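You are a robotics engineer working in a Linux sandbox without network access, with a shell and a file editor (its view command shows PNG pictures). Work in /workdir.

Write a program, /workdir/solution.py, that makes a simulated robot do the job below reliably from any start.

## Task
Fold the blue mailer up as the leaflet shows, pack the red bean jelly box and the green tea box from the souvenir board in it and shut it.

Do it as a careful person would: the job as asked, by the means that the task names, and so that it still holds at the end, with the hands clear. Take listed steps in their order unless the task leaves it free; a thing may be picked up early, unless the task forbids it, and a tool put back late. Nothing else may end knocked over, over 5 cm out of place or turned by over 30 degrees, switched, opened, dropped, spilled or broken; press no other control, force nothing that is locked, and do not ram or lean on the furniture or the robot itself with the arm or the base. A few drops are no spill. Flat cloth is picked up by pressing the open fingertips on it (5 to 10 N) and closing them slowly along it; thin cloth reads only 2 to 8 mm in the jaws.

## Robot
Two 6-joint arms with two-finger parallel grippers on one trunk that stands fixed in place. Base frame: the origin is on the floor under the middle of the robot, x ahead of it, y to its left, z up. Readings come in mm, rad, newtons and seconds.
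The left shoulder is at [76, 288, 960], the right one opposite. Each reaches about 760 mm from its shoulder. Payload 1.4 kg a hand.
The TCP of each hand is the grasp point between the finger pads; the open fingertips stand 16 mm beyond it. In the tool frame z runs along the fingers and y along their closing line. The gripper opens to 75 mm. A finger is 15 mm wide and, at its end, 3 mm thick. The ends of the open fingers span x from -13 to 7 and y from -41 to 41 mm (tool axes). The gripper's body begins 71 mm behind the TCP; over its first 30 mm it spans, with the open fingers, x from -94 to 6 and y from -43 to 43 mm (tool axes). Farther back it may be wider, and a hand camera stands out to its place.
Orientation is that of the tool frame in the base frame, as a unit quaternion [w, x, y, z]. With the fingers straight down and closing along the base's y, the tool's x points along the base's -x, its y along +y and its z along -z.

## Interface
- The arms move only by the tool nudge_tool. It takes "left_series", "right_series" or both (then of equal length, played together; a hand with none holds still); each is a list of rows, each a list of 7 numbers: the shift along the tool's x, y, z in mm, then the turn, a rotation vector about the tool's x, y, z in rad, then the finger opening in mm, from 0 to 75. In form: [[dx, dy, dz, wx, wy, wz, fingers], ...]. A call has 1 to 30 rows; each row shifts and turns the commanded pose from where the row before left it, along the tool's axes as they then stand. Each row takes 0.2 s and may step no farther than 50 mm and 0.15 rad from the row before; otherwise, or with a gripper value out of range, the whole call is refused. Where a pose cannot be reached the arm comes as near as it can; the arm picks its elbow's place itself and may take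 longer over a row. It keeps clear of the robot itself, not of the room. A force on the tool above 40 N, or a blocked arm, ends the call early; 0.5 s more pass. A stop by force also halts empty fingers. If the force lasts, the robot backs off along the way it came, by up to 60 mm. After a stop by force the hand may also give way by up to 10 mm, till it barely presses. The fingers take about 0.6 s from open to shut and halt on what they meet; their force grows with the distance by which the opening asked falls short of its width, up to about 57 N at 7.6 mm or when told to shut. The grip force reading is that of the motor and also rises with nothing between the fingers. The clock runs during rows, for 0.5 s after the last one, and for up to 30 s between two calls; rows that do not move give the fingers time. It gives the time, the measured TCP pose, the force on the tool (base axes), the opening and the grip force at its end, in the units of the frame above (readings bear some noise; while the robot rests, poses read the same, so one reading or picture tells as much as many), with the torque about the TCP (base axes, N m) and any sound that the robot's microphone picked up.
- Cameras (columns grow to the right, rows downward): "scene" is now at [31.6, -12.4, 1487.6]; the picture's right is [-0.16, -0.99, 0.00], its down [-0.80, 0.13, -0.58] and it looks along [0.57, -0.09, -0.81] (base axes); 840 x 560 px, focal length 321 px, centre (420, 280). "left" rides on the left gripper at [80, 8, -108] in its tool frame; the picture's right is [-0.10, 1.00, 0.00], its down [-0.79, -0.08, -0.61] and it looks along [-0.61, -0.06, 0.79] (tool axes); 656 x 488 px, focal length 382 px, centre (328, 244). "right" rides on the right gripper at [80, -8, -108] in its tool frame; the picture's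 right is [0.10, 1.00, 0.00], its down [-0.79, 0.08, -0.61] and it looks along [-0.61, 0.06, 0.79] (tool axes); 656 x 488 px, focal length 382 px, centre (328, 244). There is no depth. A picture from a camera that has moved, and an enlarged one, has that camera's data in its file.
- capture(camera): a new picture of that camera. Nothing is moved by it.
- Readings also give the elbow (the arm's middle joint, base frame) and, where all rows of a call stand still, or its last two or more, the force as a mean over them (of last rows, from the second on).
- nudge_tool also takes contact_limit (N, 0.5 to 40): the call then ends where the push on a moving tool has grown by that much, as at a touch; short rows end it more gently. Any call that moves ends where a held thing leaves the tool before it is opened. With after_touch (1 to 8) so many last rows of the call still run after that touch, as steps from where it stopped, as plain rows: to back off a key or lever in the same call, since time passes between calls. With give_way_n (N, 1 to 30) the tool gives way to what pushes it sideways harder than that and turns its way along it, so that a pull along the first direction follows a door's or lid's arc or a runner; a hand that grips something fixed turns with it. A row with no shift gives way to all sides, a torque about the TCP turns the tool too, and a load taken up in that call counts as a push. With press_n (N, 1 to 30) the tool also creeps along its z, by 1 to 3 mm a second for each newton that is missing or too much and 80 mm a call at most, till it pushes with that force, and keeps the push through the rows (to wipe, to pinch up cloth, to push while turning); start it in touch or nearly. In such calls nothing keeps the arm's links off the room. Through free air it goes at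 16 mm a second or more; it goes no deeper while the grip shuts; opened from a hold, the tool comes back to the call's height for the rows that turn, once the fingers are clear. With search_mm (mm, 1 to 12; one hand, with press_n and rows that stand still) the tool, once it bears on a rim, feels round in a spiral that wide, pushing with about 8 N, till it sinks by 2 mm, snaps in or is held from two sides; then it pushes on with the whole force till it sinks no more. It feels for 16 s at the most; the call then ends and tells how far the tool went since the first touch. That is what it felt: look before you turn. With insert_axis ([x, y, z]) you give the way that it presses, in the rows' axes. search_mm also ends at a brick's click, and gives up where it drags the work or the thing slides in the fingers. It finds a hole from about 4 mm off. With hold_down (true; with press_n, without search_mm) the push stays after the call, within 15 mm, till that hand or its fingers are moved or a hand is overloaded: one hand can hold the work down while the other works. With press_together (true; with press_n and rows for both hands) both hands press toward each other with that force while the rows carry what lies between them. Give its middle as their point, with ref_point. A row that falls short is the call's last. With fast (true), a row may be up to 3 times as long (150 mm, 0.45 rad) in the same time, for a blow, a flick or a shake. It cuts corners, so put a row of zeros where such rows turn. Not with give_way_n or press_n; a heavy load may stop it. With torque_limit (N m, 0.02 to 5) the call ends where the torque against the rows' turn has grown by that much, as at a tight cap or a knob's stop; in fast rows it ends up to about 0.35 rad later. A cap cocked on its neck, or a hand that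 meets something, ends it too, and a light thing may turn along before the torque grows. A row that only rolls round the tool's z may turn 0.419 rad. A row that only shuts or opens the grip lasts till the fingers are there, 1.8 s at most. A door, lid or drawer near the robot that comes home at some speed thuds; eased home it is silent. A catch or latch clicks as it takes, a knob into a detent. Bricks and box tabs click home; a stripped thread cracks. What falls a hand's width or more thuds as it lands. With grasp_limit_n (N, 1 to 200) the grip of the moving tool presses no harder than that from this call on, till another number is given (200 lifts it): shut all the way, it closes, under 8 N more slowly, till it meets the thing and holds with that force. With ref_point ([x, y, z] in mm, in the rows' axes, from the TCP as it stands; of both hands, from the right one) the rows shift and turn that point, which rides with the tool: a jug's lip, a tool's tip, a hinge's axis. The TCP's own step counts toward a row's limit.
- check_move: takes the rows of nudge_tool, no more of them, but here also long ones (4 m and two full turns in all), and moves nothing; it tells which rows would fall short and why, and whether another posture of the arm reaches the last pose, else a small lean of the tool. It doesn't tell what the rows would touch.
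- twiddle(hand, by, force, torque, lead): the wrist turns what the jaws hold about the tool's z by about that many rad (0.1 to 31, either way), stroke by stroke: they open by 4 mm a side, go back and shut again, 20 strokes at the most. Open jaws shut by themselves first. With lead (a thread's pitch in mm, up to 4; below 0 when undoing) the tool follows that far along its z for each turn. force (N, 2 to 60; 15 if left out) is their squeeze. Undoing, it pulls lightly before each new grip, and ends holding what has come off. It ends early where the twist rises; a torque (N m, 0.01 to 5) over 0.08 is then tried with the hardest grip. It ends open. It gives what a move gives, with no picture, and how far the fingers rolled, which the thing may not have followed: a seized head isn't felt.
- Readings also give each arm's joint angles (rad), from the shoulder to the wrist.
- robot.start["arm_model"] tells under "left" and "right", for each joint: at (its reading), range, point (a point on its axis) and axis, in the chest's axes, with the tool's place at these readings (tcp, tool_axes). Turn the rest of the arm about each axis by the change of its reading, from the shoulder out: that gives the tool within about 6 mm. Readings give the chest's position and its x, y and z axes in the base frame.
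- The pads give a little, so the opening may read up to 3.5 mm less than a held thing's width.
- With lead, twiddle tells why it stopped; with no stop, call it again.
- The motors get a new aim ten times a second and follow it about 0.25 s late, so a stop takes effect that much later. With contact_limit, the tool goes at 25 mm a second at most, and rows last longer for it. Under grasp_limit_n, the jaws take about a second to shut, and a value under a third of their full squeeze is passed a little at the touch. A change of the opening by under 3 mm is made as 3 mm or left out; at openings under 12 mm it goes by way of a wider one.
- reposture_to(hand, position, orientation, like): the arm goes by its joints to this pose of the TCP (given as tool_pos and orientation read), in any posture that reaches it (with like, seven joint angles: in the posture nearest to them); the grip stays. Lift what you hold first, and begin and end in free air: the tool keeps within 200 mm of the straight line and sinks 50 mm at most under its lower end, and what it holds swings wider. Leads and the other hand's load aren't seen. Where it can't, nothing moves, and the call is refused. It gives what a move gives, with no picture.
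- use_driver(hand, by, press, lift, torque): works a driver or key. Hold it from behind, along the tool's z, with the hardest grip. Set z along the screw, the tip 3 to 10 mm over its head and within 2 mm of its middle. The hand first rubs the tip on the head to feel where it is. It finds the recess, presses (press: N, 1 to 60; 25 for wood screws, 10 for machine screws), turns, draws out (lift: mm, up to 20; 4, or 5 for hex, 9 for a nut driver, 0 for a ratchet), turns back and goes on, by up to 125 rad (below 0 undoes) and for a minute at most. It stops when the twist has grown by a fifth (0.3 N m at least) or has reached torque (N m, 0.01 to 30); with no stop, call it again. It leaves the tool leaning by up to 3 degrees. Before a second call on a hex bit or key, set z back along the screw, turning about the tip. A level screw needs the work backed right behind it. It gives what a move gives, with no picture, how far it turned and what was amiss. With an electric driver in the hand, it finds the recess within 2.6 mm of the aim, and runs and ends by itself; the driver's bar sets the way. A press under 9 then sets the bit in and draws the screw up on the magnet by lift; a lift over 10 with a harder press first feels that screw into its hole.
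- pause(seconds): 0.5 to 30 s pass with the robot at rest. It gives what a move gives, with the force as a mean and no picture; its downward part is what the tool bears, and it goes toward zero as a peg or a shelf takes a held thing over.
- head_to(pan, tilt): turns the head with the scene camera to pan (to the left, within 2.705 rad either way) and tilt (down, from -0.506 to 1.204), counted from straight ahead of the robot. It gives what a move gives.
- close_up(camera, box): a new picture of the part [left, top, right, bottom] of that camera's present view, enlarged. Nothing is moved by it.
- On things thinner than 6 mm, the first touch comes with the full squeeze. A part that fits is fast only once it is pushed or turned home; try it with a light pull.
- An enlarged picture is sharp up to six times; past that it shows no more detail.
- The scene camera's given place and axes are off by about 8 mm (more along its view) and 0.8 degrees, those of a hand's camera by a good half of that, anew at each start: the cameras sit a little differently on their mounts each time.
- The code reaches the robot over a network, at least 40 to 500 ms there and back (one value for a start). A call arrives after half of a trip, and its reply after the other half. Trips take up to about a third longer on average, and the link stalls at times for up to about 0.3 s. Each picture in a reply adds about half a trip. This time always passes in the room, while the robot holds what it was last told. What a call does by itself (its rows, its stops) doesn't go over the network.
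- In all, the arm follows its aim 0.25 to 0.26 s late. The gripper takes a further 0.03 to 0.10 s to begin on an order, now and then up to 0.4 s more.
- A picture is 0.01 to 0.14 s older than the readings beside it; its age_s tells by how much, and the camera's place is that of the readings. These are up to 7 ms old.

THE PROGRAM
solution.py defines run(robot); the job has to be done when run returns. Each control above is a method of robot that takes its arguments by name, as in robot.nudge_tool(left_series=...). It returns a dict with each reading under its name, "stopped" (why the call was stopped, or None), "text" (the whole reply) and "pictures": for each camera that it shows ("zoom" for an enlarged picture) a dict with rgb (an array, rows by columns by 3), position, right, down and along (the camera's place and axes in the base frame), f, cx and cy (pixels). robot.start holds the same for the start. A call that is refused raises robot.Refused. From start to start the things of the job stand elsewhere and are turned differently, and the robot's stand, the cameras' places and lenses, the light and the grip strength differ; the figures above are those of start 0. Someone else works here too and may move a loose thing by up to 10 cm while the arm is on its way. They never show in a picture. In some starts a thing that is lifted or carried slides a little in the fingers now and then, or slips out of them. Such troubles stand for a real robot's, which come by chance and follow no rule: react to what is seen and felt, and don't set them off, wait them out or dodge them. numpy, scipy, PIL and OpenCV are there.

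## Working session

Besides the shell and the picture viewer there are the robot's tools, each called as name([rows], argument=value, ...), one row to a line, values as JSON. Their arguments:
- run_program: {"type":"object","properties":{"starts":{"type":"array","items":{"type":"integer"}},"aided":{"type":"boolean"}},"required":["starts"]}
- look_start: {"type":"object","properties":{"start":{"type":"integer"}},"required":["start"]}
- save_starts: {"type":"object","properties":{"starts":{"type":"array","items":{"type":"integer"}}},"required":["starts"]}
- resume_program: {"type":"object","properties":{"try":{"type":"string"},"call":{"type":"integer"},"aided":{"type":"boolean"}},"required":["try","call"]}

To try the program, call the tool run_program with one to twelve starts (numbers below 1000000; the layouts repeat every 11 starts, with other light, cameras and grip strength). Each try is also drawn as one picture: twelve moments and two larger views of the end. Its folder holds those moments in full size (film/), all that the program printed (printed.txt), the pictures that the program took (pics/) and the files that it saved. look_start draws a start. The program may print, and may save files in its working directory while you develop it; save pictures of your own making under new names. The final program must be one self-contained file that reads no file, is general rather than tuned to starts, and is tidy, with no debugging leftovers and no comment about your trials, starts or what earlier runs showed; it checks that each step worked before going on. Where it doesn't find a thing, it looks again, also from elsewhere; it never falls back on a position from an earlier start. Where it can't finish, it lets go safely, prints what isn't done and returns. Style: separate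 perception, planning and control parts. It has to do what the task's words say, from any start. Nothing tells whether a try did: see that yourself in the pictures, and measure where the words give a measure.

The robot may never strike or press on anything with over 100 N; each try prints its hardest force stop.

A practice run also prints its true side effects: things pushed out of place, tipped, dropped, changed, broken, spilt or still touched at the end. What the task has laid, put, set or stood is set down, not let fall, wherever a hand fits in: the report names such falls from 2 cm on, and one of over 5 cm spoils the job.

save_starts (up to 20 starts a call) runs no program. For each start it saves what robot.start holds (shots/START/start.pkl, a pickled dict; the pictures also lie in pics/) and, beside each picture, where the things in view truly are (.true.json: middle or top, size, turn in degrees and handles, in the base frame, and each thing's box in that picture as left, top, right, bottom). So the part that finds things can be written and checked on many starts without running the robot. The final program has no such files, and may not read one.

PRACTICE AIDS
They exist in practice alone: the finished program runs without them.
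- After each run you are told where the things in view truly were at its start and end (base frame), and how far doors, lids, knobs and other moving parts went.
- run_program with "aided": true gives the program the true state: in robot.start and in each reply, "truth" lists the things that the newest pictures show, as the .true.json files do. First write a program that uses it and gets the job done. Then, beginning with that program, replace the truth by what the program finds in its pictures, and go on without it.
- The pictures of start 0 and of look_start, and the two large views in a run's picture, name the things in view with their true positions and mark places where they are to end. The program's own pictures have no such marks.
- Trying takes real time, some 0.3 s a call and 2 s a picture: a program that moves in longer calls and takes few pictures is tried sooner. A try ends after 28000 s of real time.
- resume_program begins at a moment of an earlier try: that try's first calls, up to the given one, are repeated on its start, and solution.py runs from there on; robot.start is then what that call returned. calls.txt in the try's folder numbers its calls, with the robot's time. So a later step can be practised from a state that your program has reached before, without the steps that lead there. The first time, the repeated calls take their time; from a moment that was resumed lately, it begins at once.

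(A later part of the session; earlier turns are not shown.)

```bash
cd /workdir && cat src/50_control.py src/60_hands.py src/65_eyes.py src/40_vision.py; cat dev/dbg.py dev/calx.py dev/ops.py dev/e25.py dev/e26.py dev/tail.py dev/mk.sh
```

```text
# ---------------------------------------------------------------------------
# Control
# ---------------------------------------------------------------------------
class Drive:
    """Turns aims of one hand into rows, leading each soft joint by its friction and by the wanted push."""

    def __init__(self, arm, reply):
        self.arm = arm
        self.grip = float(np.clip(reply[arm.hand + "_grip_width"], 0, 75))
        self.anchor(reply)

    def anchor(self, reply):
        self.q = self.arm.joints(reply)
        self.command = self.q.copy()
        self.heading = np.zeros(6)
        self.trim = np.zeros(6)
        self.push, self.at = NO_PUSH, TIP

    @property
    def pose(self):
        return self.arm.true_pose(self.q, self.arm.give(self.q, 0))

    def lead(self, q, grip, push, at):
        """The joint command under which the arm comes to q and exerts the push."""
        arm = self.arm
        self.heading = np.clip(self.heading + (q - self.q) / 0.002, -1, 1)
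        self.q, self.grip, self.push, self.at = q, grip, push, at
        return q + (arm.FRICTION + arm.BACKLASH) * self.heading + self.trim + arm.push_torques(q, push, at) / arm.STIFFNESS

    def rows_needed(self, command):
        step = self.arm.read_pose(self.command).inverse() @ self.arm.read_pose(command)
        return max(1, math.ceil(np.linalg.norm(step.p) / 46), math.ceil(np.linalg.norm(to_rotvec(step.R)) / 0.14))

    def rows_to(self, command, count):
        poses = [self.arm.read_pose(q) for q in np.linspace(self.command, command, count + 1)]
        self.command = command
        steps = [a.inverse() @ b for a, b in zip(poses, poses[1:])]
        return [[*step.p, *to_rotvec(step.R), self.grip] for step in steps]


class Body:
    """Moves the arms to true poses and keeps the latest readings."""

    def __init__(self, robot):
        self.robot = robot
        self.reply = robot.start
        self.arms = {hand: Arm(hand) for hand in HANDS}
        self.drives = {hand: Drive(self.arms[hand], robot.start) for hand in HANDS}

    def note(self, reply):
        if "left_joint angles" in reply:
            self.reply = reply
        return reply

    def joints(self, hand):
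        return self.arms[hand].joints(self.reply)

    def give(self, hand):
        q = self.joints(hand)
        return self.arms[hand].give(q, np.tanh((self.drives[hand].command - q) / 0.003))

    def pose(self, hand):
        return self.arms[hand].true_pose(self.joints(hand), self.give(hand))

    def opening(self, hand):
        return self.reply[hand + "_grip_width"]

    def _solve(self, hand, pose):
        q, margin = self.arms[hand].solve(pose)
        if margin < 0.01:
            raise Trouble("a pose is out of the %s arm's reach" % hand)
        return q

    def _track(self, aims, step, by_joints):
        """Per hand, the joint angles, opening and push of each row; the hands pass their aims together."""
        state = {hand: Aim(d.pose, d.grip, d.push, d.at) for hand, d in self.drives.items() if hand in aims}
        track = {hand: [] for hand in aims}
        for k in range(max(map(len, aims.values()))):
            legs = {}
            for hand, old in state.items():
                new = aims[hand][min(k, len(aims[hand]) - 1)]
                state[hand] = Aim(*(a if b is None else b for a, b in zip(old, new)))
                legs[hand] = (old, state[hand])
            ends = {hand: [self.arms[hand].solve(a.pose)[0], self._solve(hand, b.pose)] for hand, (a, b) in legs.items()}
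            count = 1
            for hand, (a, b) in legs.items():
                length = max(np.linalg.norm(b.pose.p - a.pose.p), 300 * np.linalg.norm(to_rotvec(a.pose.R.T @ b.pose.R)))
                if by_joints:
                    way = [self.arms[hand].read_pose(q) for q in np.linspace(*ends[hand], 9)]
                    length = 8 * max(max(np.linalg.norm(u.p - v.p), 300 * np.linalg.norm(to_rotvec(u.R.T @ v.R)))
                                     for u, v in zip(way, way[1:]))
                count = max(count, math.ceil(length / step), math.ceil(np.linalg.norm(np.subtract(b.push, a.push)) / 4))
            for share in np.arange(1, count + 1) / count:
                for hand, (a, b) in legs.items():
                    q0, q1 = ends[hand]
                    q = q0 + (q1 - q0) * share if by_joints else self._solve(hand, a.pose.towards(b.pose, share))
                    track[hand].append((q, b.grip, a.push + np.subtract(b.push, a.push) * share, b.at))
        return track

    def _play(self, track, **options):
        """Sends the track in calls. A call that ends because the card left the jaws goes on from there."""
        done, total = 0, max(map(len, track.values()))
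        while done < total:
            rows, origins = {hand: [] for hand in track}, []
            while done < total and len(origins) < 26:
                commands = {hand: self.drives[hand].lead(*track[hand][done]) for hand in track}
                count = max(self.drives[hand].rows_needed(command) for hand, command in commands.items())
                for hand, command in commands.items():
                    rows[hand] += self.drives[hand].rows_to(command, count)
                origins += [done] * count
                done += 1
            reply = self.note(self.robot.nudge_tool(**{hand + "_series": rows[hand] for hand in rows}, **options))
            why = reply["stopped"] or "".join(str(reply[key]) for key in reply if "out of reach" in key)
            if why:
                for hand, drive in self.drives.items():
                    if hand not in track and drive.push.any():
                        track[hand] = [(drive.q, drive.grip, drive.push, drive.at)] * total
                    drive.anchor(reply)
                row = re.search(r"row (\d+)", why)
                if "left the tool" not in why or not row:
                    raise Trouble("a move ended early: " + why)
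                done = origins[min(int(row[1]), len(origins)) - 1]

    def move(self, aims, step=25, wait=0, by_joints=False, **options):
        """Takes each hand through its list of aims, at most `step` mm a row, then rests for `wait` rows."""
        track = self._track(aims, step, by_joints)
        self._play({hand: rows + rows[-1:] * wait for hand, rows in track.items()}, **options)

    def pause(self, seconds):
        self.note(self.robot.pause(seconds=seconds))

    def miss(self, hand):
        """How far the fingertips are from their aim."""
        return self.pose(hand)(TIP) - self.drives[hand].pose(TIP)

    def settle(self, hand, within=1.5, rounds=4):
        """In free air or against a light load, takes out what the joints still lack."""
        drive = self.drives[hand]
        for _ in range(rounds):
            if np.linalg.norm(self.miss(hand)) < within:
                break
            lack = drive.q + drive.arm.give(drive.q, 0) - self.joints(hand) - self.give(hand)
            drive.heading = np.clip(drive.heading + np.clip(lack / 0.004, -0.7, 0.7), -1, 1)
            drive.trim = np.clip(drive.trim + 0.7 * lack, -0.04, 0.04)
            self._play({hand: [(drive.q, drive.grip, drive.push, drive.at)]})

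    def follow(self, hand, aims, step=10, within=3):
        """Goes from aim to aim against a light load, and makes sure of each."""
        for aim in aims:
            self.move({hand: [aim]}, step=step)
            self.settle(hand, within)


OTHER = dict(zip(HANDS, HANDS[::-1]))


class Hands:
    """Takes the hands to and from their work round what is in the way."""

    def __init__(self, body, room):
        self.body, self.room = body, room

    def solid(self, hand):
        """The other arm as it stands."""
        drive = self.body.drives[OTHER[hand]]
        return arm_solid(drive.arm, [Aim(drive.pose, drive.grip, drive.push, drive.at)])

    def travel(self, hand, pose, grip, mailer):
        drive = self.body.drives[hand]
        drive.trim = np.zeros(6)
        way = self.room.way(drive.arm, drive.pose, pose, min(grip, drive.grip), mailer.card(), self.solid(hand))
        first = drive.arm.true_pose((drive.q + drive.arm.solve(way[0])[0]) / 2, drive.arm.give(drive.q, 0))
        self.body.move({hand: [Aim(first, None, NO_PUSH)] + [Aim(pose, grip) for pose in way]}, step=35, by_joints=True)

    def standoff(self, hand, pose, grip, mailer):
        return self.room.standoff(self.body.arms[hand], pose, grip, mailer.card(), self.solid(hand))

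    def reach(self, hand, aim, mailer, exactly=False):
        """Comes to an aim; the last bit is straight and slow."""
        off = self.standoff(hand, aim.pose, aim.grip, mailer)
        self.travel(hand, off, aim.grip, mailer)
        if exactly:
            self.body.move({hand: [Aim(aim.pose.towards(off, 0.25))]}, step=12)
            self.body.settle(hand)
        self.body.move({hand: [aim._replace(push=NO_PUSH), aim]}, step=4 if exactly else 10)

    def leave(self, hand, mailer):
        drive = self.body.drives[hand]
        self.body.move({hand: [Aim(None, None, NO_PUSH), Aim(self.standoff(hand, drive.pose, drive.grip, mailer))]}, step=12)

    def park(self, hand, mailer):
        arm = self.body.arms[hand]
        pose = arm.true_pose(np.array([0.7 * arm.side, 0.1, 1.7, 1.2, 0, 0]))
        if np.linalg.norm(self.body.drives[hand].pose.p - pose.p) > 10:
            self.travel(hand, pose, self.body.drives[hand].grip, mailer)
class Eyes:
    """Takes pictures, each with its camera where it truly stands and the robot's own parts masked."""

    def __init__(self, body):
        self.body = body

    def hand_picture(self, hand):
        body = self.body
        picture = Picture(body.note(body.robot.capture(camera=hand))["pictures"][hand])
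        w, x, y, z = body.reply[hand + "_orientation"]
        read = Frame(body.reply[hand + "_tool_pos"], Rotation.from_quat([x, y, z, w]).as_matrix())
        picture.mount = read.inverse() @ picture.camera
        picture.camera = body.arms[hand].true_camera(body.joints(hand), body.give(hand), picture.mount)
        picture.hide([body.pose(hand)(hull) for hull in hand_hulls(body.opening(hand))[:9]], 10)
        return picture


def survey_poses(arm, room, mailer, solid, count=10):
    """Postures, as unlike as can be, in which a hand's camera sees the flat blank."""
    rng = np.random.default_rng(1)
    R = ANY_AXES[rng.integers(len(ANY_AXES), size=40000)]
    p = mailer.frame(rng.uniform([-220, -150, 70], [220, 170, 180], (len(R), 3)))
    eye, gaze = p + R @ [80, 0, -108], R @ [-0.35, 0, 0.93]
    seen = mailer.frame.local(eye + gaze * (room.table - eye[:, 2:]) / np.minimum(gaze[:, 2:], -0.01))
    good = (gaze[:, 2] < -0.5) & (np.abs(seen[:, 0]) < 120) & (np.abs(seen[:, 1] - 20) < 90)
    q, cost = room.strain(arm, p[good], R[good], 75, mailer.card(), solid, 45)
    q = q[(cost < 1.5) & (q[:, 2] < 2.45)]
    if len(q) < count:
        raise Trouble("the %s hand cannot look at the mailer" % arm.hand)
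    chosen = [q[np.argmin(np.linalg.norm(q[:, 4:], axis=1))]]
    while len(chosen) < count:
        chosen.append(q[np.argmax(np.linalg.norm((q[:, None] - chosen) * [2, 2, 2, 1, 1, 0.6], axis=2).min(1))])
    tour = [chosen.pop(0)]
    while chosen:
        tour.append(chosen.pop(int(np.argmin(np.abs(np.array(chosen) - tour[-1]).max(1)))))
    return [arm.true_pose(q) for q in tour]


def survey(eyes, hands, mailer, spread):
    """Calibrates both arms on the flat blank; returns the blank as the arms find it."""
    body, guess, sightings = eyes.body, mailer.frame, []
    for hand in sorted(HANDS, key=lambda hand: np.linalg.norm(body.arms[hand].foot - guess.p)):
        for pose in survey_poses(body.arms[hand], hands.room, mailer, hands.solid(hand)):
            if body.arms[hand].solve(pose)[1] < 0.07:
                continue
            hands.travel(hand, pose, 75, mailer)
            picture = eyes.hand_picture(hand)
            camera, information, share = register_blank(picture, mailer.frame.inverse() @ picture.camera,
                                                        (50, 40, 30, 20, 12, 8, 5, 3, 3), np.array([8.0, 15]))
            if share > 0.5:
                sightings.append(Sighting(hand, body.joints(hand), body.give(hand), picture.mount, camera, information))
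                mailer = Mailer(calibrate(body.arms, sightings, guess, spread))
        if sum(sighting.hand == hand for sighting in sightings) < 4:
            raise Trouble("the %s hand's camera did not find the mailer" % hand)
        hands.park(hand, mailer)
    return mailer


# ---------------------------------------------------------------------------
# Perception
# ---------------------------------------------------------------------------
class Picture:
    def __init__(self, shot):
        self.rgb = cv2.GaussianBlur(shot["rgb"].astype(np.float32), (0, 0), 0.8)
        axes = Rotation.from_matrix(np.column_stack([shot["right"], shot["down"], shot["along"]])).as_matrix()
        self.camera = Frame(shot["position"], axes)
        self.f = shot["f"]
        self.centre = np.array([shot["cx"], shot["cy"]]) - 0.5
        self.hidden = np.zeros(self.rgb.shape[:2], np.uint8)

    def project(self, points, camera=None):
        d = (camera or self.camera).local(points)
        return self.centre + self.f * d[..., :2] / np.maximum(d[..., 2:], 1)

    def shows(self, uv):
        h, w = self.hidden.shape
        within = (uv[..., 0] > 1) & (uv[..., 0] < w - 2) & (uv[..., 1] > 1) & (uv[..., 1] < h - 2)
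        return within & (sample(self.hidden, uv) == 0)

    def hide(self, hulls, grow):
        mask = np.zeros_like(self.hidden)
        for hull in hulls:
            if self.camera.local(hull)[:, 2].max() > 1:
                cv2.fillConvexPoly(mask, cv2.convexHull(self.project(hull).round().astype(np.int32)), 255)
        self.hidden |= cv2.dilate(mask, np.ones((2 * grow + 1, 2 * grow + 1), np.uint8))


def sample(image, uv):
    flat = uv.reshape(len(uv), -1, 2).astype(np.float32)
    values = cv2.remap(image, flat, None, cv2.INTER_LINEAR, borderMode=cv2.BORDER_REPLICATE)
    return values.reshape(uv.shape[:-1] + image.shape[2:])


def blueness(rgb):
    return (rgb[..., 2] - rgb[..., 0]) / (rgb[..., 2] + rgb[..., 0] + 20)


def find_edges(picture, uv, normals, reach, level):
    """How far along each normal (pixels) the blue card ends, and where such an end was found."""
    s = np.arange(-reach - 4, reach + 2.01, 0.5)
    lines = uv[:, None] + normals[:, None] * s[None, :, None]
    rgb, seen = sample(picture.rgb, lines), picture.shows(lines)
    blue, total = rgb[..., 2] - rgb[..., 0], rgb[..., 2] + rgb[..., 0] + 20
    step = blue[:, 6:-6] - blue[:, 10:-2]
    drop = step / total[:, :-12]
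    good = (blue[:, :-12] / total[:, :-12] > level - 0.12) & seen[:, :-12] & seen[:, 12:] & seen[:, 8:-4] & (drop > 0.04)
    good[:, 1:-1] &= (step[:, 1:-1] >= step[:, :-2]) & (step[:, 1:-1] >= step[:, 2:])
    good[:, [0, -1]] = False
    s = s[8:-4]
    best = np.clip(np.argmax(good * np.minimum(drop, 0.12) * (1 - 0.6 * np.abs(s) / reach), 1), 1, len(s) - 2)
    rows = np.arange(len(best))
    a, b, c = step[rows, best - 1], step[rows, best], step[rows, best + 1]
    return s[best] + 0.25 * np.clip((a - c) / np.minimum(a - 2 * b + c, -1e-6), -2, 2), good[rows, best]


def nudged(camera, x):
    """The camera shifted by x[:3] and turned by x[3:] / 300 about a point as far ahead as its fingertips."""
    return camera.turned(from_rotvec(x[3:] / 300), camera([0, 0, 130])).shifted(x[:3])


def nudge_between(a, b):
    return np.r_[b([0, 0, 130]) - a([0, 0, 130]), 300 * to_rotvec(b.R @ a.R.T)]


def register_blank(picture, camera, reaches, spread):
    """Fits the camera's frame (given in the mailer's) to the flat blank's outline.

    Returns that frame, the information matrix of the fit and the share of the visible outline that was found.
    """
    edges = EDGES[EDGES[:, 5] == 0]
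    points = np.c_[edges[:, 1:3], np.full(len(edges), CARD)]
    outward = np.c_[edges[:, 3:5], np.zeros(len(edges))]
    grid = picture.project([(x, y, CARD) for x in range(-80, 81, 10) for y in range(-110, 220, 10)], camera)
    grid = grid[picture.shows(grid)]
    if len(grid) < 20:
        return camera, np.zeros((6, 6)), 0
    level = np.median(blueness(sample(picture.rgb, grid)))
    prior = np.diag(1 / np.repeat(spread, 3) ** 2)
    x = np.zeros(6)
    for reach in reaches:
        now = nudged(camera, x)
        uv = picture.project(points, now)
        along = picture.project(points + np.cross(Z, outward), now) - uv
        normals = along[:, ::-1] * [-1, 1] / (np.linalg.norm(along, axis=1, keepdims=True) + 1e-9)
        normals *= np.sign(((picture.project(points + outward, now) - uv) * normals).sum(1, keepdims=True))
        offset, found = find_edges(picture, uv, normals, reach, level)
        visible = picture.shows(uv) & (now.local(points)[:, 2] > 30)
        found &= now.local(points)[:, 2] > 30
        target = (uv + normals * offset[:, None])[found]

        def misfit(x):
            return ((picture.project(points[found], nudged(camera, x)) - target) * normals[found]).sum(1)

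        for _ in range(3):
            r = misfit(x)
            J = np.array([(misfit(x + 0.1 * d) - r) / 0.1 for d in np.eye(6)]).T
            weight = (1 + (4 * r / reach) ** 2) ** -1.5 / (3 * (reach / 4) ** 2)
            information = J.T @ (J * weight[:, None])
            x -= np.linalg.solve(information + prior, J.T @ (weight * r) + prior @ x)
    return nudged(camera, x), information, (np.abs(r) < 1.5).sum() / max(visible.sum(), 40)


Sighting = namedtuple("Sighting", "hand q give mount camera information")


def gauss_newton(misfit, x, rounds):
    for _ in range(rounds):
        r = misfit(x)
        J = np.array([(misfit(x + 0.01 * d) - r) / 0.01 for d in np.eye(len(x))]).T
        x = x - np.linalg.solve(J.T @ J, J.T @ r)
    return x


def calibrate(arms, sightings, guess, spread):
    """Finds both arms' errors and the blank's frame from hand pictures of the blank; returns that frame."""
    count = len(Arm.ERROR_SPREAD)
    weights = [np.linalg.cholesky(np.linalg.inv(np.linalg.inv(s.information + 1e-4 * np.eye(6)) + 0.3 * np.eye(6))).T
               for s in sightings]

    def apply(u):
        for k, arm in enumerate(arms.values()):
            arm.set_errors(u[4 + k * count:4 + (k + 1) * count] * Arm.ERROR_SPREAD)
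        return Frame(guess.p + u[:3] * spread[:3], turn(Z, u[3] * spread[3]) @ guess.R)

    def misfit(u):
        into_blank = apply(u).inverse()
        parts = [w @ nudge_between(s.camera, into_blank @ arms[s.hand].true_camera(s.q, s.give, s.mount))
                 for s, w in zip(sightings, weights)]
        return np.concatenate([r / (1 + r @ r / 40) ** 0.25 for r in parts] + [u])

    start = np.concatenate([np.zeros(4)] + [arm.errors / Arm.ERROR_SPREAD for arm in arms.values()])
    return apply(gauss_newton(misfit, start, 3))


# ---- dev helpers
import pickle, sys, os
np.set_printoptions(precision=1, suppress=True, linewidth=200)
TRUTH={}; FRESH=[]; LOG=[]
_note=Body.note
def _n(self,r):
    if r.get('truth'):
        FRESH[:]=[t['name'].replace('blue mailer ','') for t in r['truth']]
        for n,t in zip(FRESH,r['truth']): TRUTH[n]=t
    if 'left_joint angles' in r:
        LOG.append(({h:(d.q.copy(),d.command.copy(),np.array(d.push)) for h,d in self.drives.items()},{k:v for k,v in r.items() if k not in('pictures','text')}))
        pickle.dump(LOG,open('log.pkl','wb'))
    return _note(self,r)
Body.note=_n
SHORT={'front wall':'front','back wall':'back','lid':'lid','tuck flap':'tuck'}
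for w,s in (('left','L'),('right','R')):
    SHORT.update({w+' front ear':'fear'+s,w+' back ear':'bear'+s,w+' outer wall':'outer'+s,w+' wall top':'top'+s,w+' inner wall':'inner'+s,w+' lid wing':'wing'+s})
def true_M():
    t=TRUTH['blue mailer']; return Frame(np.array(t['centre'])-[0,0,1.5],turn(Z,t['yaw']))
def angles(tag=''):
    t=TRUTH['blue mailer']
    print(tag,' '.join(f"{SHORT[n]}={TRUTH[n]['now']:.0f}" for n in sorted(FRESH) if n in SHORT and abs(TRUTH[n]['now'])>0.5),'| M',t['centre'],t['yaw'],t.get('tilt'))
def show(b,tag,M,*hs,at=(0,0,16)):
    for h in hs:
        P=b.pose(h); D=b.drives[h].pose
        print(f"{tag} {h[0]} tip={M.local(P(at))} err={M.local(P(at))-M.local(D(at))} r={np.degrees(to_rotvec(P.R@D.R.T))@M.R} F={np.array(b.reply[h+'_force'])@M.R} g={b.opening(h)}")
def cap(b,cam): return b.note(b.robot.capture(camera=cam))['pictures'][cam]
def snap(b,P,half=150,cam='scene'):
    if cam!='scene' or not hasattr(b,'sc'): b.sc=cap(b,cam)
    c=b.sc; D=np.asarray(P)-np.array(c['position']); z=D@np.array(c['along']); u=c['cx']+c['f']*(D@np.array(c['right']))/z; v=c['cy']+c['f']*(D@np.array(c['down']))/z
    h=c['f']*half/z; H,Wd=c['rgb'].shape[:2]
    return b.note(b.robot.close_up(camera=cam,box=[int(x) for x in (max(0,u-h*Wd/H),max(0,v-h),min(Wd,u+h*Wd/H),min(H,v+h))]))['pictures']['zoom']
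def which_start(): return int(os.getcwd().rsplit('start',1)[1].split('_')[0])
import types
class Counted:
    def __init__(s,robot,n=0): s._r=robot; s.n=n; s.start=robot.start; s.Refused=robot.Refused
    def __getattr__(s,k):
        f=getattr(s._r,k)
        def g(**kw):
            s.n+=1; r=f(**kw); snd=[f"{a}:{v}" for a,v in r.items() if 'sound' in a or 'heard' in a]
            if snd: print('  SOUND',s.n,snd)
            return r
        return g
def _mod():
    m=types.ModuleType(__name__); m.__dict__.update(globals()); sys.modules['<run_path>']=m
def truth_mailer():
    M=true_M(); t=TRUTH['blue mailer']
    A=[(SHORT[n],TRUTH[n]) for n in FRESH if n in SHORT and PANELS[SHORT[n]].parent=='floor']
    if len(A)>1:
        a=np.array([PANELS[n].hinge for n,_ in A]+[(0,0)]); w=np.array([p['pivot'][:2] for _,p in A]+[t['centre'][:2]])
        za=(a-a.mean(0))@[1,1j]; zw=(w-w.mean(0))@[1,1j]; R=turn(Z,np.degrees(np.angle((zw*za.conj()).sum())))
        M=Frame([*(w.mean(0)-R[:2,:2]@a.mean(0)),M.p[2]],R)
    return Mailer(M,{SHORT[n]:TRUTH[n]['now'] for n in TRUTH if n in SHORT})
LAST={}
def state(tag,extra='',full=False):
    t=TRUTH['blue mailer']; now={SHORT[n]:TRUTH[n]['now'] for n in FRESH if n in SHORT}
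    now.update(x=t['centre'][0],y=t['centre'][1],yaw=t['yaw'],tilt=t.get('tilt',0))
    ch={k:v for k,v in now.items() if abs(v-(0 if full else LAST.get(k,0)))>1.4}; LAST.update(ch)
    print(tag,extra,' '.join(f"{k}={v:.0f}" for k,v in sorted(ch.items())))
def _mark(self,tag,hand=None,name=None,pic=False):
    b=self.body; seen=set()
    for c in ([hand] if hand else [])+['scene']:
        if c=='scene' and any(SHORT.get(n)==name for n in seen) and not pic: break
        snap(b,self.mailer.frame([0,0,60]),190) if c=='scene' and pic else cap(b,c); seen|=set(FRESH)
    FRESH[:]=seen
    state(tag,f"[{self.mailer.frame.local(b.pose(hand)(TIP))} g{b.opening(hand):.0f}/{b.reply[hand+'_grasp_force']:.0f}]" if hand else '')
Job.mark=_mark
def _look(self):
    self.clear(); cap(self.body,'scene'); z=self.mailer.frame.p[2]; m=truth_mailer(); m.frame.p[2]=z; self.mailer=m.moved(m.frame); state('LOOK',full=True)
Job.look=_look
def checkpoint(job,tag):
    _mod(); r=job.body.robot; job.body.robot=None; job.body.reply={k:v for k,v in job.body.reply.items() if k!='pictures'}
    pickle.dump((job,r.n,TRUTH),open(f'ck_{tag}.pkl','wb')); job.body.robot=r; print('CK',tag,r.n)
def resume(robot,run,tag):
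    import glob
    _mod(); job,n,T=pickle.load(open(glob.glob(f'/workdir/runs/{run}*/ck_{tag}.pkl')[0],'rb')); TRUTH.update(T); job.body.robot=Counted(robot,n); return job
def at(job,x,y,yaw): return Frame([x,y,job.room.table],turn(Z,yaw))
def begin(robot):
    b=Body(Counted(robot)); b.note(robot.start); M=true_M(); job=Job(b,Mailer(M)); f=f'/workdir/dev/cal_{which_start()}.pkl'
    job.room.things=truth_things()
    if os.path.exists(f):
        for h,e in pickle.load(open(f,'rb')).items(): b.arms[h].set_errors(e)
    b.note(b.robot.head_to(pan=math.atan2(M.p[1],M.p[0]),tilt=1.05))
    b.move({h:[Aim(b.drives[h].pose.shifted(Z*10))] for h in HANDS}); job.look()
    if not os.path.exists(f):
        survey(Eyes(b),job.hands,job.mailer,np.array([.5,.5,.5,.3])); pickle.dump({h:a.errors for h,a in b.arms.items()},open(os.path.basename(f),'wb')); checkpoint(job,'cal')
    return job
def truth_things():
    G=[TRUTH[n] for n in ('red bean jelly box','green tea box')]; c=np.mean([g['centre'] for g in G],0)-Z*10
    board=Frame(c,turn(Z,G[0]['yaw']))([(x,y,0) for x in np.linspace(-70,70,11) for y in np.linspace(-102,102,15)])
    return np.vstack([balls(np.array(g['centre'])+np.outer([-25,0,25],turn(Z,g['yaw'])@X),20) for g in G]+[balls(board,-2)])
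def resume_end(robot,run,ck,tag,n):
    import glob
    job=resume(robot,ck,tag); job.body.robot.n=n; D,r=pickle.load(open(glob.glob(f'/workdir/runs/{run}*/log.pkl')[0],'rb'))[-1]; job.body.reply=r
    for h,d in job.body.drives.items(): d.anchor(r); d.q,d.command=D[h][:2]
    return job
def up(job,n):
    for _ in range(5):
        if job.mailer.angles[n]<14: do(job,'prise',n)
def go(job,*p):
    for _ in range(3):
        done=job.shift(at(job,*p)); job.look()
        if done: break
def do(job,f,*a):
    try: getattr(job,f)(*a)
    except Trouble as e: print('TROUBLE',f,a,str(e)[:110]); job.let_go()
    job.look()
def quiet(job,f,*a):
    Job.mark=lambda *a,**k:None
    f(job,*a); Job.mark=_mark
def run(robot):
    job=resume(robot,'064','p')
    quiet(job,go,380,190,-25); quiet(job,up,'tuck'); checkpoint(job,'a')
    do(job,'lift_lid')
    assert job.mailer.angles['back']>30
    do(job,'fold_back',17); checkpoint(job,'b')
    assert job.mailer.angles['back']>75
    quiet(job,go,375,235,-90); checkpoint(job,'c')
    for n in ('bearL','bearR','fearL','fearR'): do(job,'sweep',n,150,89)
    checkpoint(job,'d')
def run(robot):
    job=resume_end(robot,'060','059','b',152); b=job.body; job.look(); job.room.things=truth_things()
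    if job.mailer.angles['back']>84: job.mailer=Mailer(at(job,394,202,-91),job.mailer.angles|dict(back=80))
    m=job.mailer; A=[80,80,88,95,102,110,120,128,135]
    st=[poke(m,'back',-60,a,115,u,2*(u<6)) for a,u in zip(A,[30,12]+[5]*7)]
    h,aims=job.begin(job.poke_routes(m,st,[(148,-30),(115,-30)]),'x')
    def rd():
        cap(b,'scene'); return TRUTH['back wall']['now'] if 'back wall' in FRESH else (cap(b,h),TRUTH['back wall']['now'])[1],TRUTH['lid']['now']
    b.move({h:aims[1:2]})
    for top,hold,step in ((3,0,5),(5,0,5),(5,10,5),(8,0,5),(8,10,5),(8,0,45)):
        b.move({h:aims[2:top+1]},step=8); p=rd()
        if hold: b.pause(hold)
        b.move({h:aims[top-1::-1] if step<40 else aims[:1]},step=step); r=rd(); b.pause(8)
        print(A[top],hold,step,'peak',p,'rest',r,rd())

_run=run
def run(robot):
    import traceback
    try: _run(robot)
    except Exception as e:
        print('EXC',repr(e)[:300],[(f.name,f.lineno) for f in traceback.extract_tb(e.__traceback__)][1:])
#!/bin/bash
cd /workdir; cat src/[1-9]*.py dev/dbg.py dev/calx.py dev/ops.py "$@" dev/tail.py > solution.py; python -m py_compile solution.py
```

```bash
cd /workdir && cat runs/066*/printed.txt | cut -c1-220; cat dev/lg.py; cat dev/off.py; cat dev/mock.py
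```

```text
LOOK  front=28 innerL=22 x=398 y=219 yaw=-26
LOOK  front=28 innerL=22 tuck=21 x=398 y=219 yaw=-26
CK a 110
taken [[  7.5 254.2  42.3] g3/8] tuck=67 x=401 y=224
half [[  3.1 173.6 186.5] g2/56] back=44 lid=11 tuck=35 x=403 y=230
up [[  6.5 -47.2 187.2] g2/56] back=119 lid=5 tuck=-6
held [[  6.3 -46.9 187. ] g2/56] 
LOOK  back=65 front=27 innerL=22 tuck=4 x=403 y=229 yaw=-25
pressed [[58.5 -4.  44.5] g0/42] back=145 bearL=-17 bearR=-17 innerR=24 lid=7
held [[ 58.3 -11.3  32.1] g0/42] back=157 bearL=-59 bearR=-59 lid=5
LOOK  back=94 bearL=-30 bearR=-30 front=27 innerL=22 tuck=4 x=403 y=230 yaw=-25
CK b 152
LOOK  back=88 bearL=-30 front=32 innerL=22 tuck=4 x=399 y=234 yaw=-88
CK c 163
in [[-99.5  70.1  30.8] g0/38] back=104 bearL=26 lid=-1 outerL=-5 topL=4 wingL=12 x=414 y=226
LOOK  back=94 bearL=4 bearR=-30 front=32 innerL=22 tuck=4 x=381 y=219 yaw=-61
TROUBLE sweep ('bearR', 150, 89) no way was found to fold the flap bearR
LOOK  back=94 bearL=4 bearR=-30 front=32 innerL=22 tuck=4 x=381 y=219 yaw=-61
in [[-53.  -33.2  28.4] g0/43] back=89 fearL=164 front=87 outerL=0 topL=1 wingL=1 y=230
LOOK  back=87 bearL=4 bearR=-30 fearL=98 front=39 innerL=22 tuck=4 x=383 y=215 yaw=-59
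in [[ 55.6 -30.9  29.1] g0/42] fearR=170 front=85 x=398 y=211
LOOK  back=86 bearL=3 fearL=98 fearR=102 front=40 innerL=22 tuck=4 x=390 y=220 yaw=-59
CK d 321
exec(open('/workdir/dev/off.py').read())
import sys,os
R=sorted(glob.glob('/workdir/runs/*'))[-1] if sys.argv[1]=='-' else glob.glob(f'/workdir/runs/{sys.argv[1]}*')[0]
n=R.rsplit('start',1)[1].split('_')[0]; f=[f for f in (f'{R}/cal_{n}.pkl',f'/workdir/dev/cal_{n}.pkl') if os.path.exists(f)][0]
for h,e in pickle.load(open(f,'rb')).items(): ARMS[h].set_errors(e)
h={'l':'left','r':'right'}[sys.argv[2]]; M=mk(*map(float,sys.argv[3].split(','))).frame; a=ARMS[h]
L=pickle.load(open(R+'/log.pkl','rb'))
for k,(D,r) in list(enumerate(L))[eval('np.s_['+sys.argv[4]+']')]:
    q,c,push=D[h]; j=a.joints(r); P=lambda q,hd=0: M.local(a.true_pose(q,a.give(q,hd))(TIP))
    print(k,'aim',P(q),'cmd',P(c),'is',P(j,np.tanh((c-j)/.003)),'F',np.array(r[h+'_force'])@M.R,'dq',np.degrees(c-j),r[h+'_grip_width'])
import glob,time,pickle
for f in sorted(glob.glob('/workdir/src/[1-9]*.py')): exec(compile(open(f).read(),f,'exec'))
np.set_printoptions(precision=1, suppress=True, linewidth=200)
ARMS={h:Arm(h) for h in HANDS}
def desc(r,m):
    if not np.isfinite(r.cost): return f"{r.hand[0]} inf@{len(r.aims)}"
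    def one(a):
        z=-a.pose.R[:,2]@m.frame.R; x=a.pose.R[:,0]@m.frame.R
        return f"{math.degrees(math.acos(min(1,z[2]))):.0f}@{math.degrees(math.atan2(z[1],z[0])):.0f}/{math.degrees(math.atan2(x[1],x[0])):.0f}"
    o=[one(a) for a in r.aims]
    return f"{r.hand[0]} {r.cost:.1f} "+' '.join(x if i==0 or x!=o[i-1] else '.' for i,x in enumerate(o))
import types
def mk(x,y,yaw,z=742,**a): return Mailer(Frame([x,y,z],turn(Z,yaw)),a)
JOB=Job(types.SimpleNamespace(arms=ARMS),mk(400,200,-90))
LAY=[(442,122,-74),(415,178,-67),(422,282,-55),(460,40,-128),(455,-51,-117),(441,222,-67),(471,228,52),(492,359,-77),(451,256,-89),(380,290,-90),(426,267,-61)]
def best(rs):
    r=min(rs,key=lambda r:r.cost,default=Route(math.inf,'x',[])); return f"{r.hand[0]}{r.cost:<3.0f}" if np.isfinite(r.cost) else ' .  '
def scan(label,f,XY,yaws=range(-180,180,15),**a):
    for x,y in XY: print(f'{label:7s}{x},{y:<4d}',''.join(best(f(mk(x,y,yaw,**a))) for yaw in yaws),flush=True)
def head(yaws=range(-180,180,15)): print(' '*15,''.join(f'{y:<4d}' for y in yaws))
def why(f,hand):
    calls=[]; o=Room.held_route
    def spy(s,arm,stops,cost,solid=NOTHING):
        if arm.hand==hand: calls.append((stops,solid,WAYS[-1]))
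        return o(s,arm,stops,cost,solid)
    Room.held_route=spy; f(); Room.held_route=o; arm=ARMS[hand]; far=Card(np.array([[5000.,0,0]]),{}); low=Room(-1000); bare=Room(JOB.room.table)
    for stops,solid,w in calls:
        T=[]
        for s in stops:
            p=s.point-(s.axes@s.at[...,None])[...,0]; q,mg,_=arm.postures(p,s.axes)
            a=np.minimum(low.strain(arm,p,s.axes,s.grip,far,NOTHING)[1],99); b=np.minimum(bare.strain(arm,p,s.axes,s.grip,far,NOTHING)[1],99); c=np.minimum(low.strain(arm,p,s.axes,s.grip,s.card,NOTHING)[1],99)
            T.append([np.where(mg>.06,0,np.argmin(np.minimum(q-arm.LOW,arm.HIGH-q),1)+1),a+100*np.maximum(0,-mg),b-a,c-a])
        T=np.array(T); k=np.argmin(T[:,1:].sum((0,1)))
        print(f'  along {w.along[k]} lean {w.lean[k]} flip {w.flip[k]}:',' '.join(f'{i}:'+(f'J{t[0]:.0f}' if t[0] else ''.join(f'{n}{v:.0f}' for n,v in zip('atc',t[1:]) if v>.9)) for i,t in enumerate(T[:,:,k]) if t.sum()>.9))
WAYS=[]; _si=Straddles.__init__
def _s(s,*a): _si(s,*a); WAYS[:]=[s]
Straddles.__init__=_s
W=dict(wingL=96,wingR=96,tuck=95); E=dict(fearL=96,fearR=96,bearL=96,bearR=96)

def whyp(stop,hand,n=5):
    arm=ARMS[hand]; far=Card(np.array([[5000.,0,0]]),{}); low=Room(-1000); bare=Room(JOB.room.table); s=stop
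    p=s.point-(s.axes@s.at[...,None])[...,0]; q,mg,_=arm.postures(p,s.axes)
    a=low.strain(arm,p,s.axes,s.grip,far,NOTHING,0,99)[1]; b=bare.strain(arm,p,s.axes,s.grip,far,NOTHING,0,99)[1]-a; c=low.strain(arm,p,s.axes,s.grip,s.card,NOTHING,0,99)[1]-a
    tot=np.nan_to_num(a+b+c,nan=1e9)
    for k in np.argsort(tot)[:n]:
        z=-s.axes[k][:,2]; print(f'  tilt {math.degrees(math.acos(min(1,z[2]))):.0f} az {math.degrees(math.atan2(z[1],z[0])):.0f} xz {s.axes[k][2,0]:.2f} arm {a[k]:.1f} table {b[k]:.1f} card {c[k]:.1f}')
# kinematic dry run: python dev/mock.py dev/eN.py start...
import sys,os,time,glob,json,pickle,traceback
ARGS=sys.argv[1:]
for f in sorted(glob.glob('/workdir/src/[1-9]*.py'))+['/workdir/dev/dbg.py','/workdir/dev/calx.py','/workdir/dev/ops.py',os.path.abspath(ARGS[0])]: exec(compile(open(f).read(),f,'exec'))
os.chdir('/workdir/tmp'); Body.note=_note
class Mock:
    class Refused(Exception): pass
    def __init__(s,n):
        s.start={k:v for k,v in pickle.load(open(f'/workdir/shots/{n}/start.pkl','rb')).items() if k!='pictures'}; s.r=dict(s.start); s.arms={h:Arm(h) for h in HANDS}; s.t=0; s.n=0
        for t in json.load(open(f'/workdir/shots/{n}/pics/000_scene.true.json'))['things']: TRUTH[t['name'].replace('blue mailer ','')]=t
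    def nudge_tool(s,**k):
        s.n+=1; s.t+=0.7+0.2*max(len(k.get(h+'_series',[])) for h in HANDS); s.r=dict(s.r,stopped=None)
        for h,a in s.arms.items():
            P=a.read_pose(a.joints(s.r))
            for r in k.get(h+'_series',[]):
                assert np.linalg.norm(r[:3])<=50 and np.linalg.norm(r[3:6])<=.15 and 0<=r[6]<=75,r
                P=P@Frame(r[:3],from_rotvec(r[3:6])); q,m,_=a.postures(P.p[None],P.R[None]); q=q[0]; z=a.side
                if m[0]<-0.02: print('  MOCK command beyond limit',h,s.n,m,q)
                s.r[h+'_joint angles']=[-z*q[0],q[1],0,q[2],q[3],z*q[4]+math.pi/2,-z*q[5]]; s.r[h+'_grip_width']=max(r[6],2)
        return s.r
    def head_to(s,**k): return s.r
    def pause(s,seconds): s.t+=seconds; return s.r
def begin(robot):
    job=Job(Body(robot),Mailer(true_M())); job.room.things=truth_things(); job.clear(); return job
_resume=resume
def resume(robot,run,tag):
    job=_resume(robot,run,tag); job.body.robot=robot; robot.r=dict(job.body.reply)
    for d in job.body.drives.values(): d.anchor(robot.r)
    return job
_mark=Job.mark=lambda s,*a,**k:None; Job.look=lambda s:s.clear(); checkpoint=lambda *a:None; snap=cap=lambda *a,**k:None
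_ch=cheapest
def cheapest(routes,what):
    r=_ch(routes,what); print(f'[{what}: {r.hand[0]}{r.cost:.0f}]',end=' '); return r
for n in ARGS[1:]:
    r=Mock(int(n)); t=time.time(); print('start',n,end=' ')
    try: run(r); print('ok',end=' ')
    except Exception as e: print('EXC',repr(e)[:200],[(f.name,f.lineno) for f in traceback.extract_tb(e.__traceback__)][1:])
    print(f'{r.n} calls {r.t:.0f}s cpu {time.time()-t:.0f}')
```

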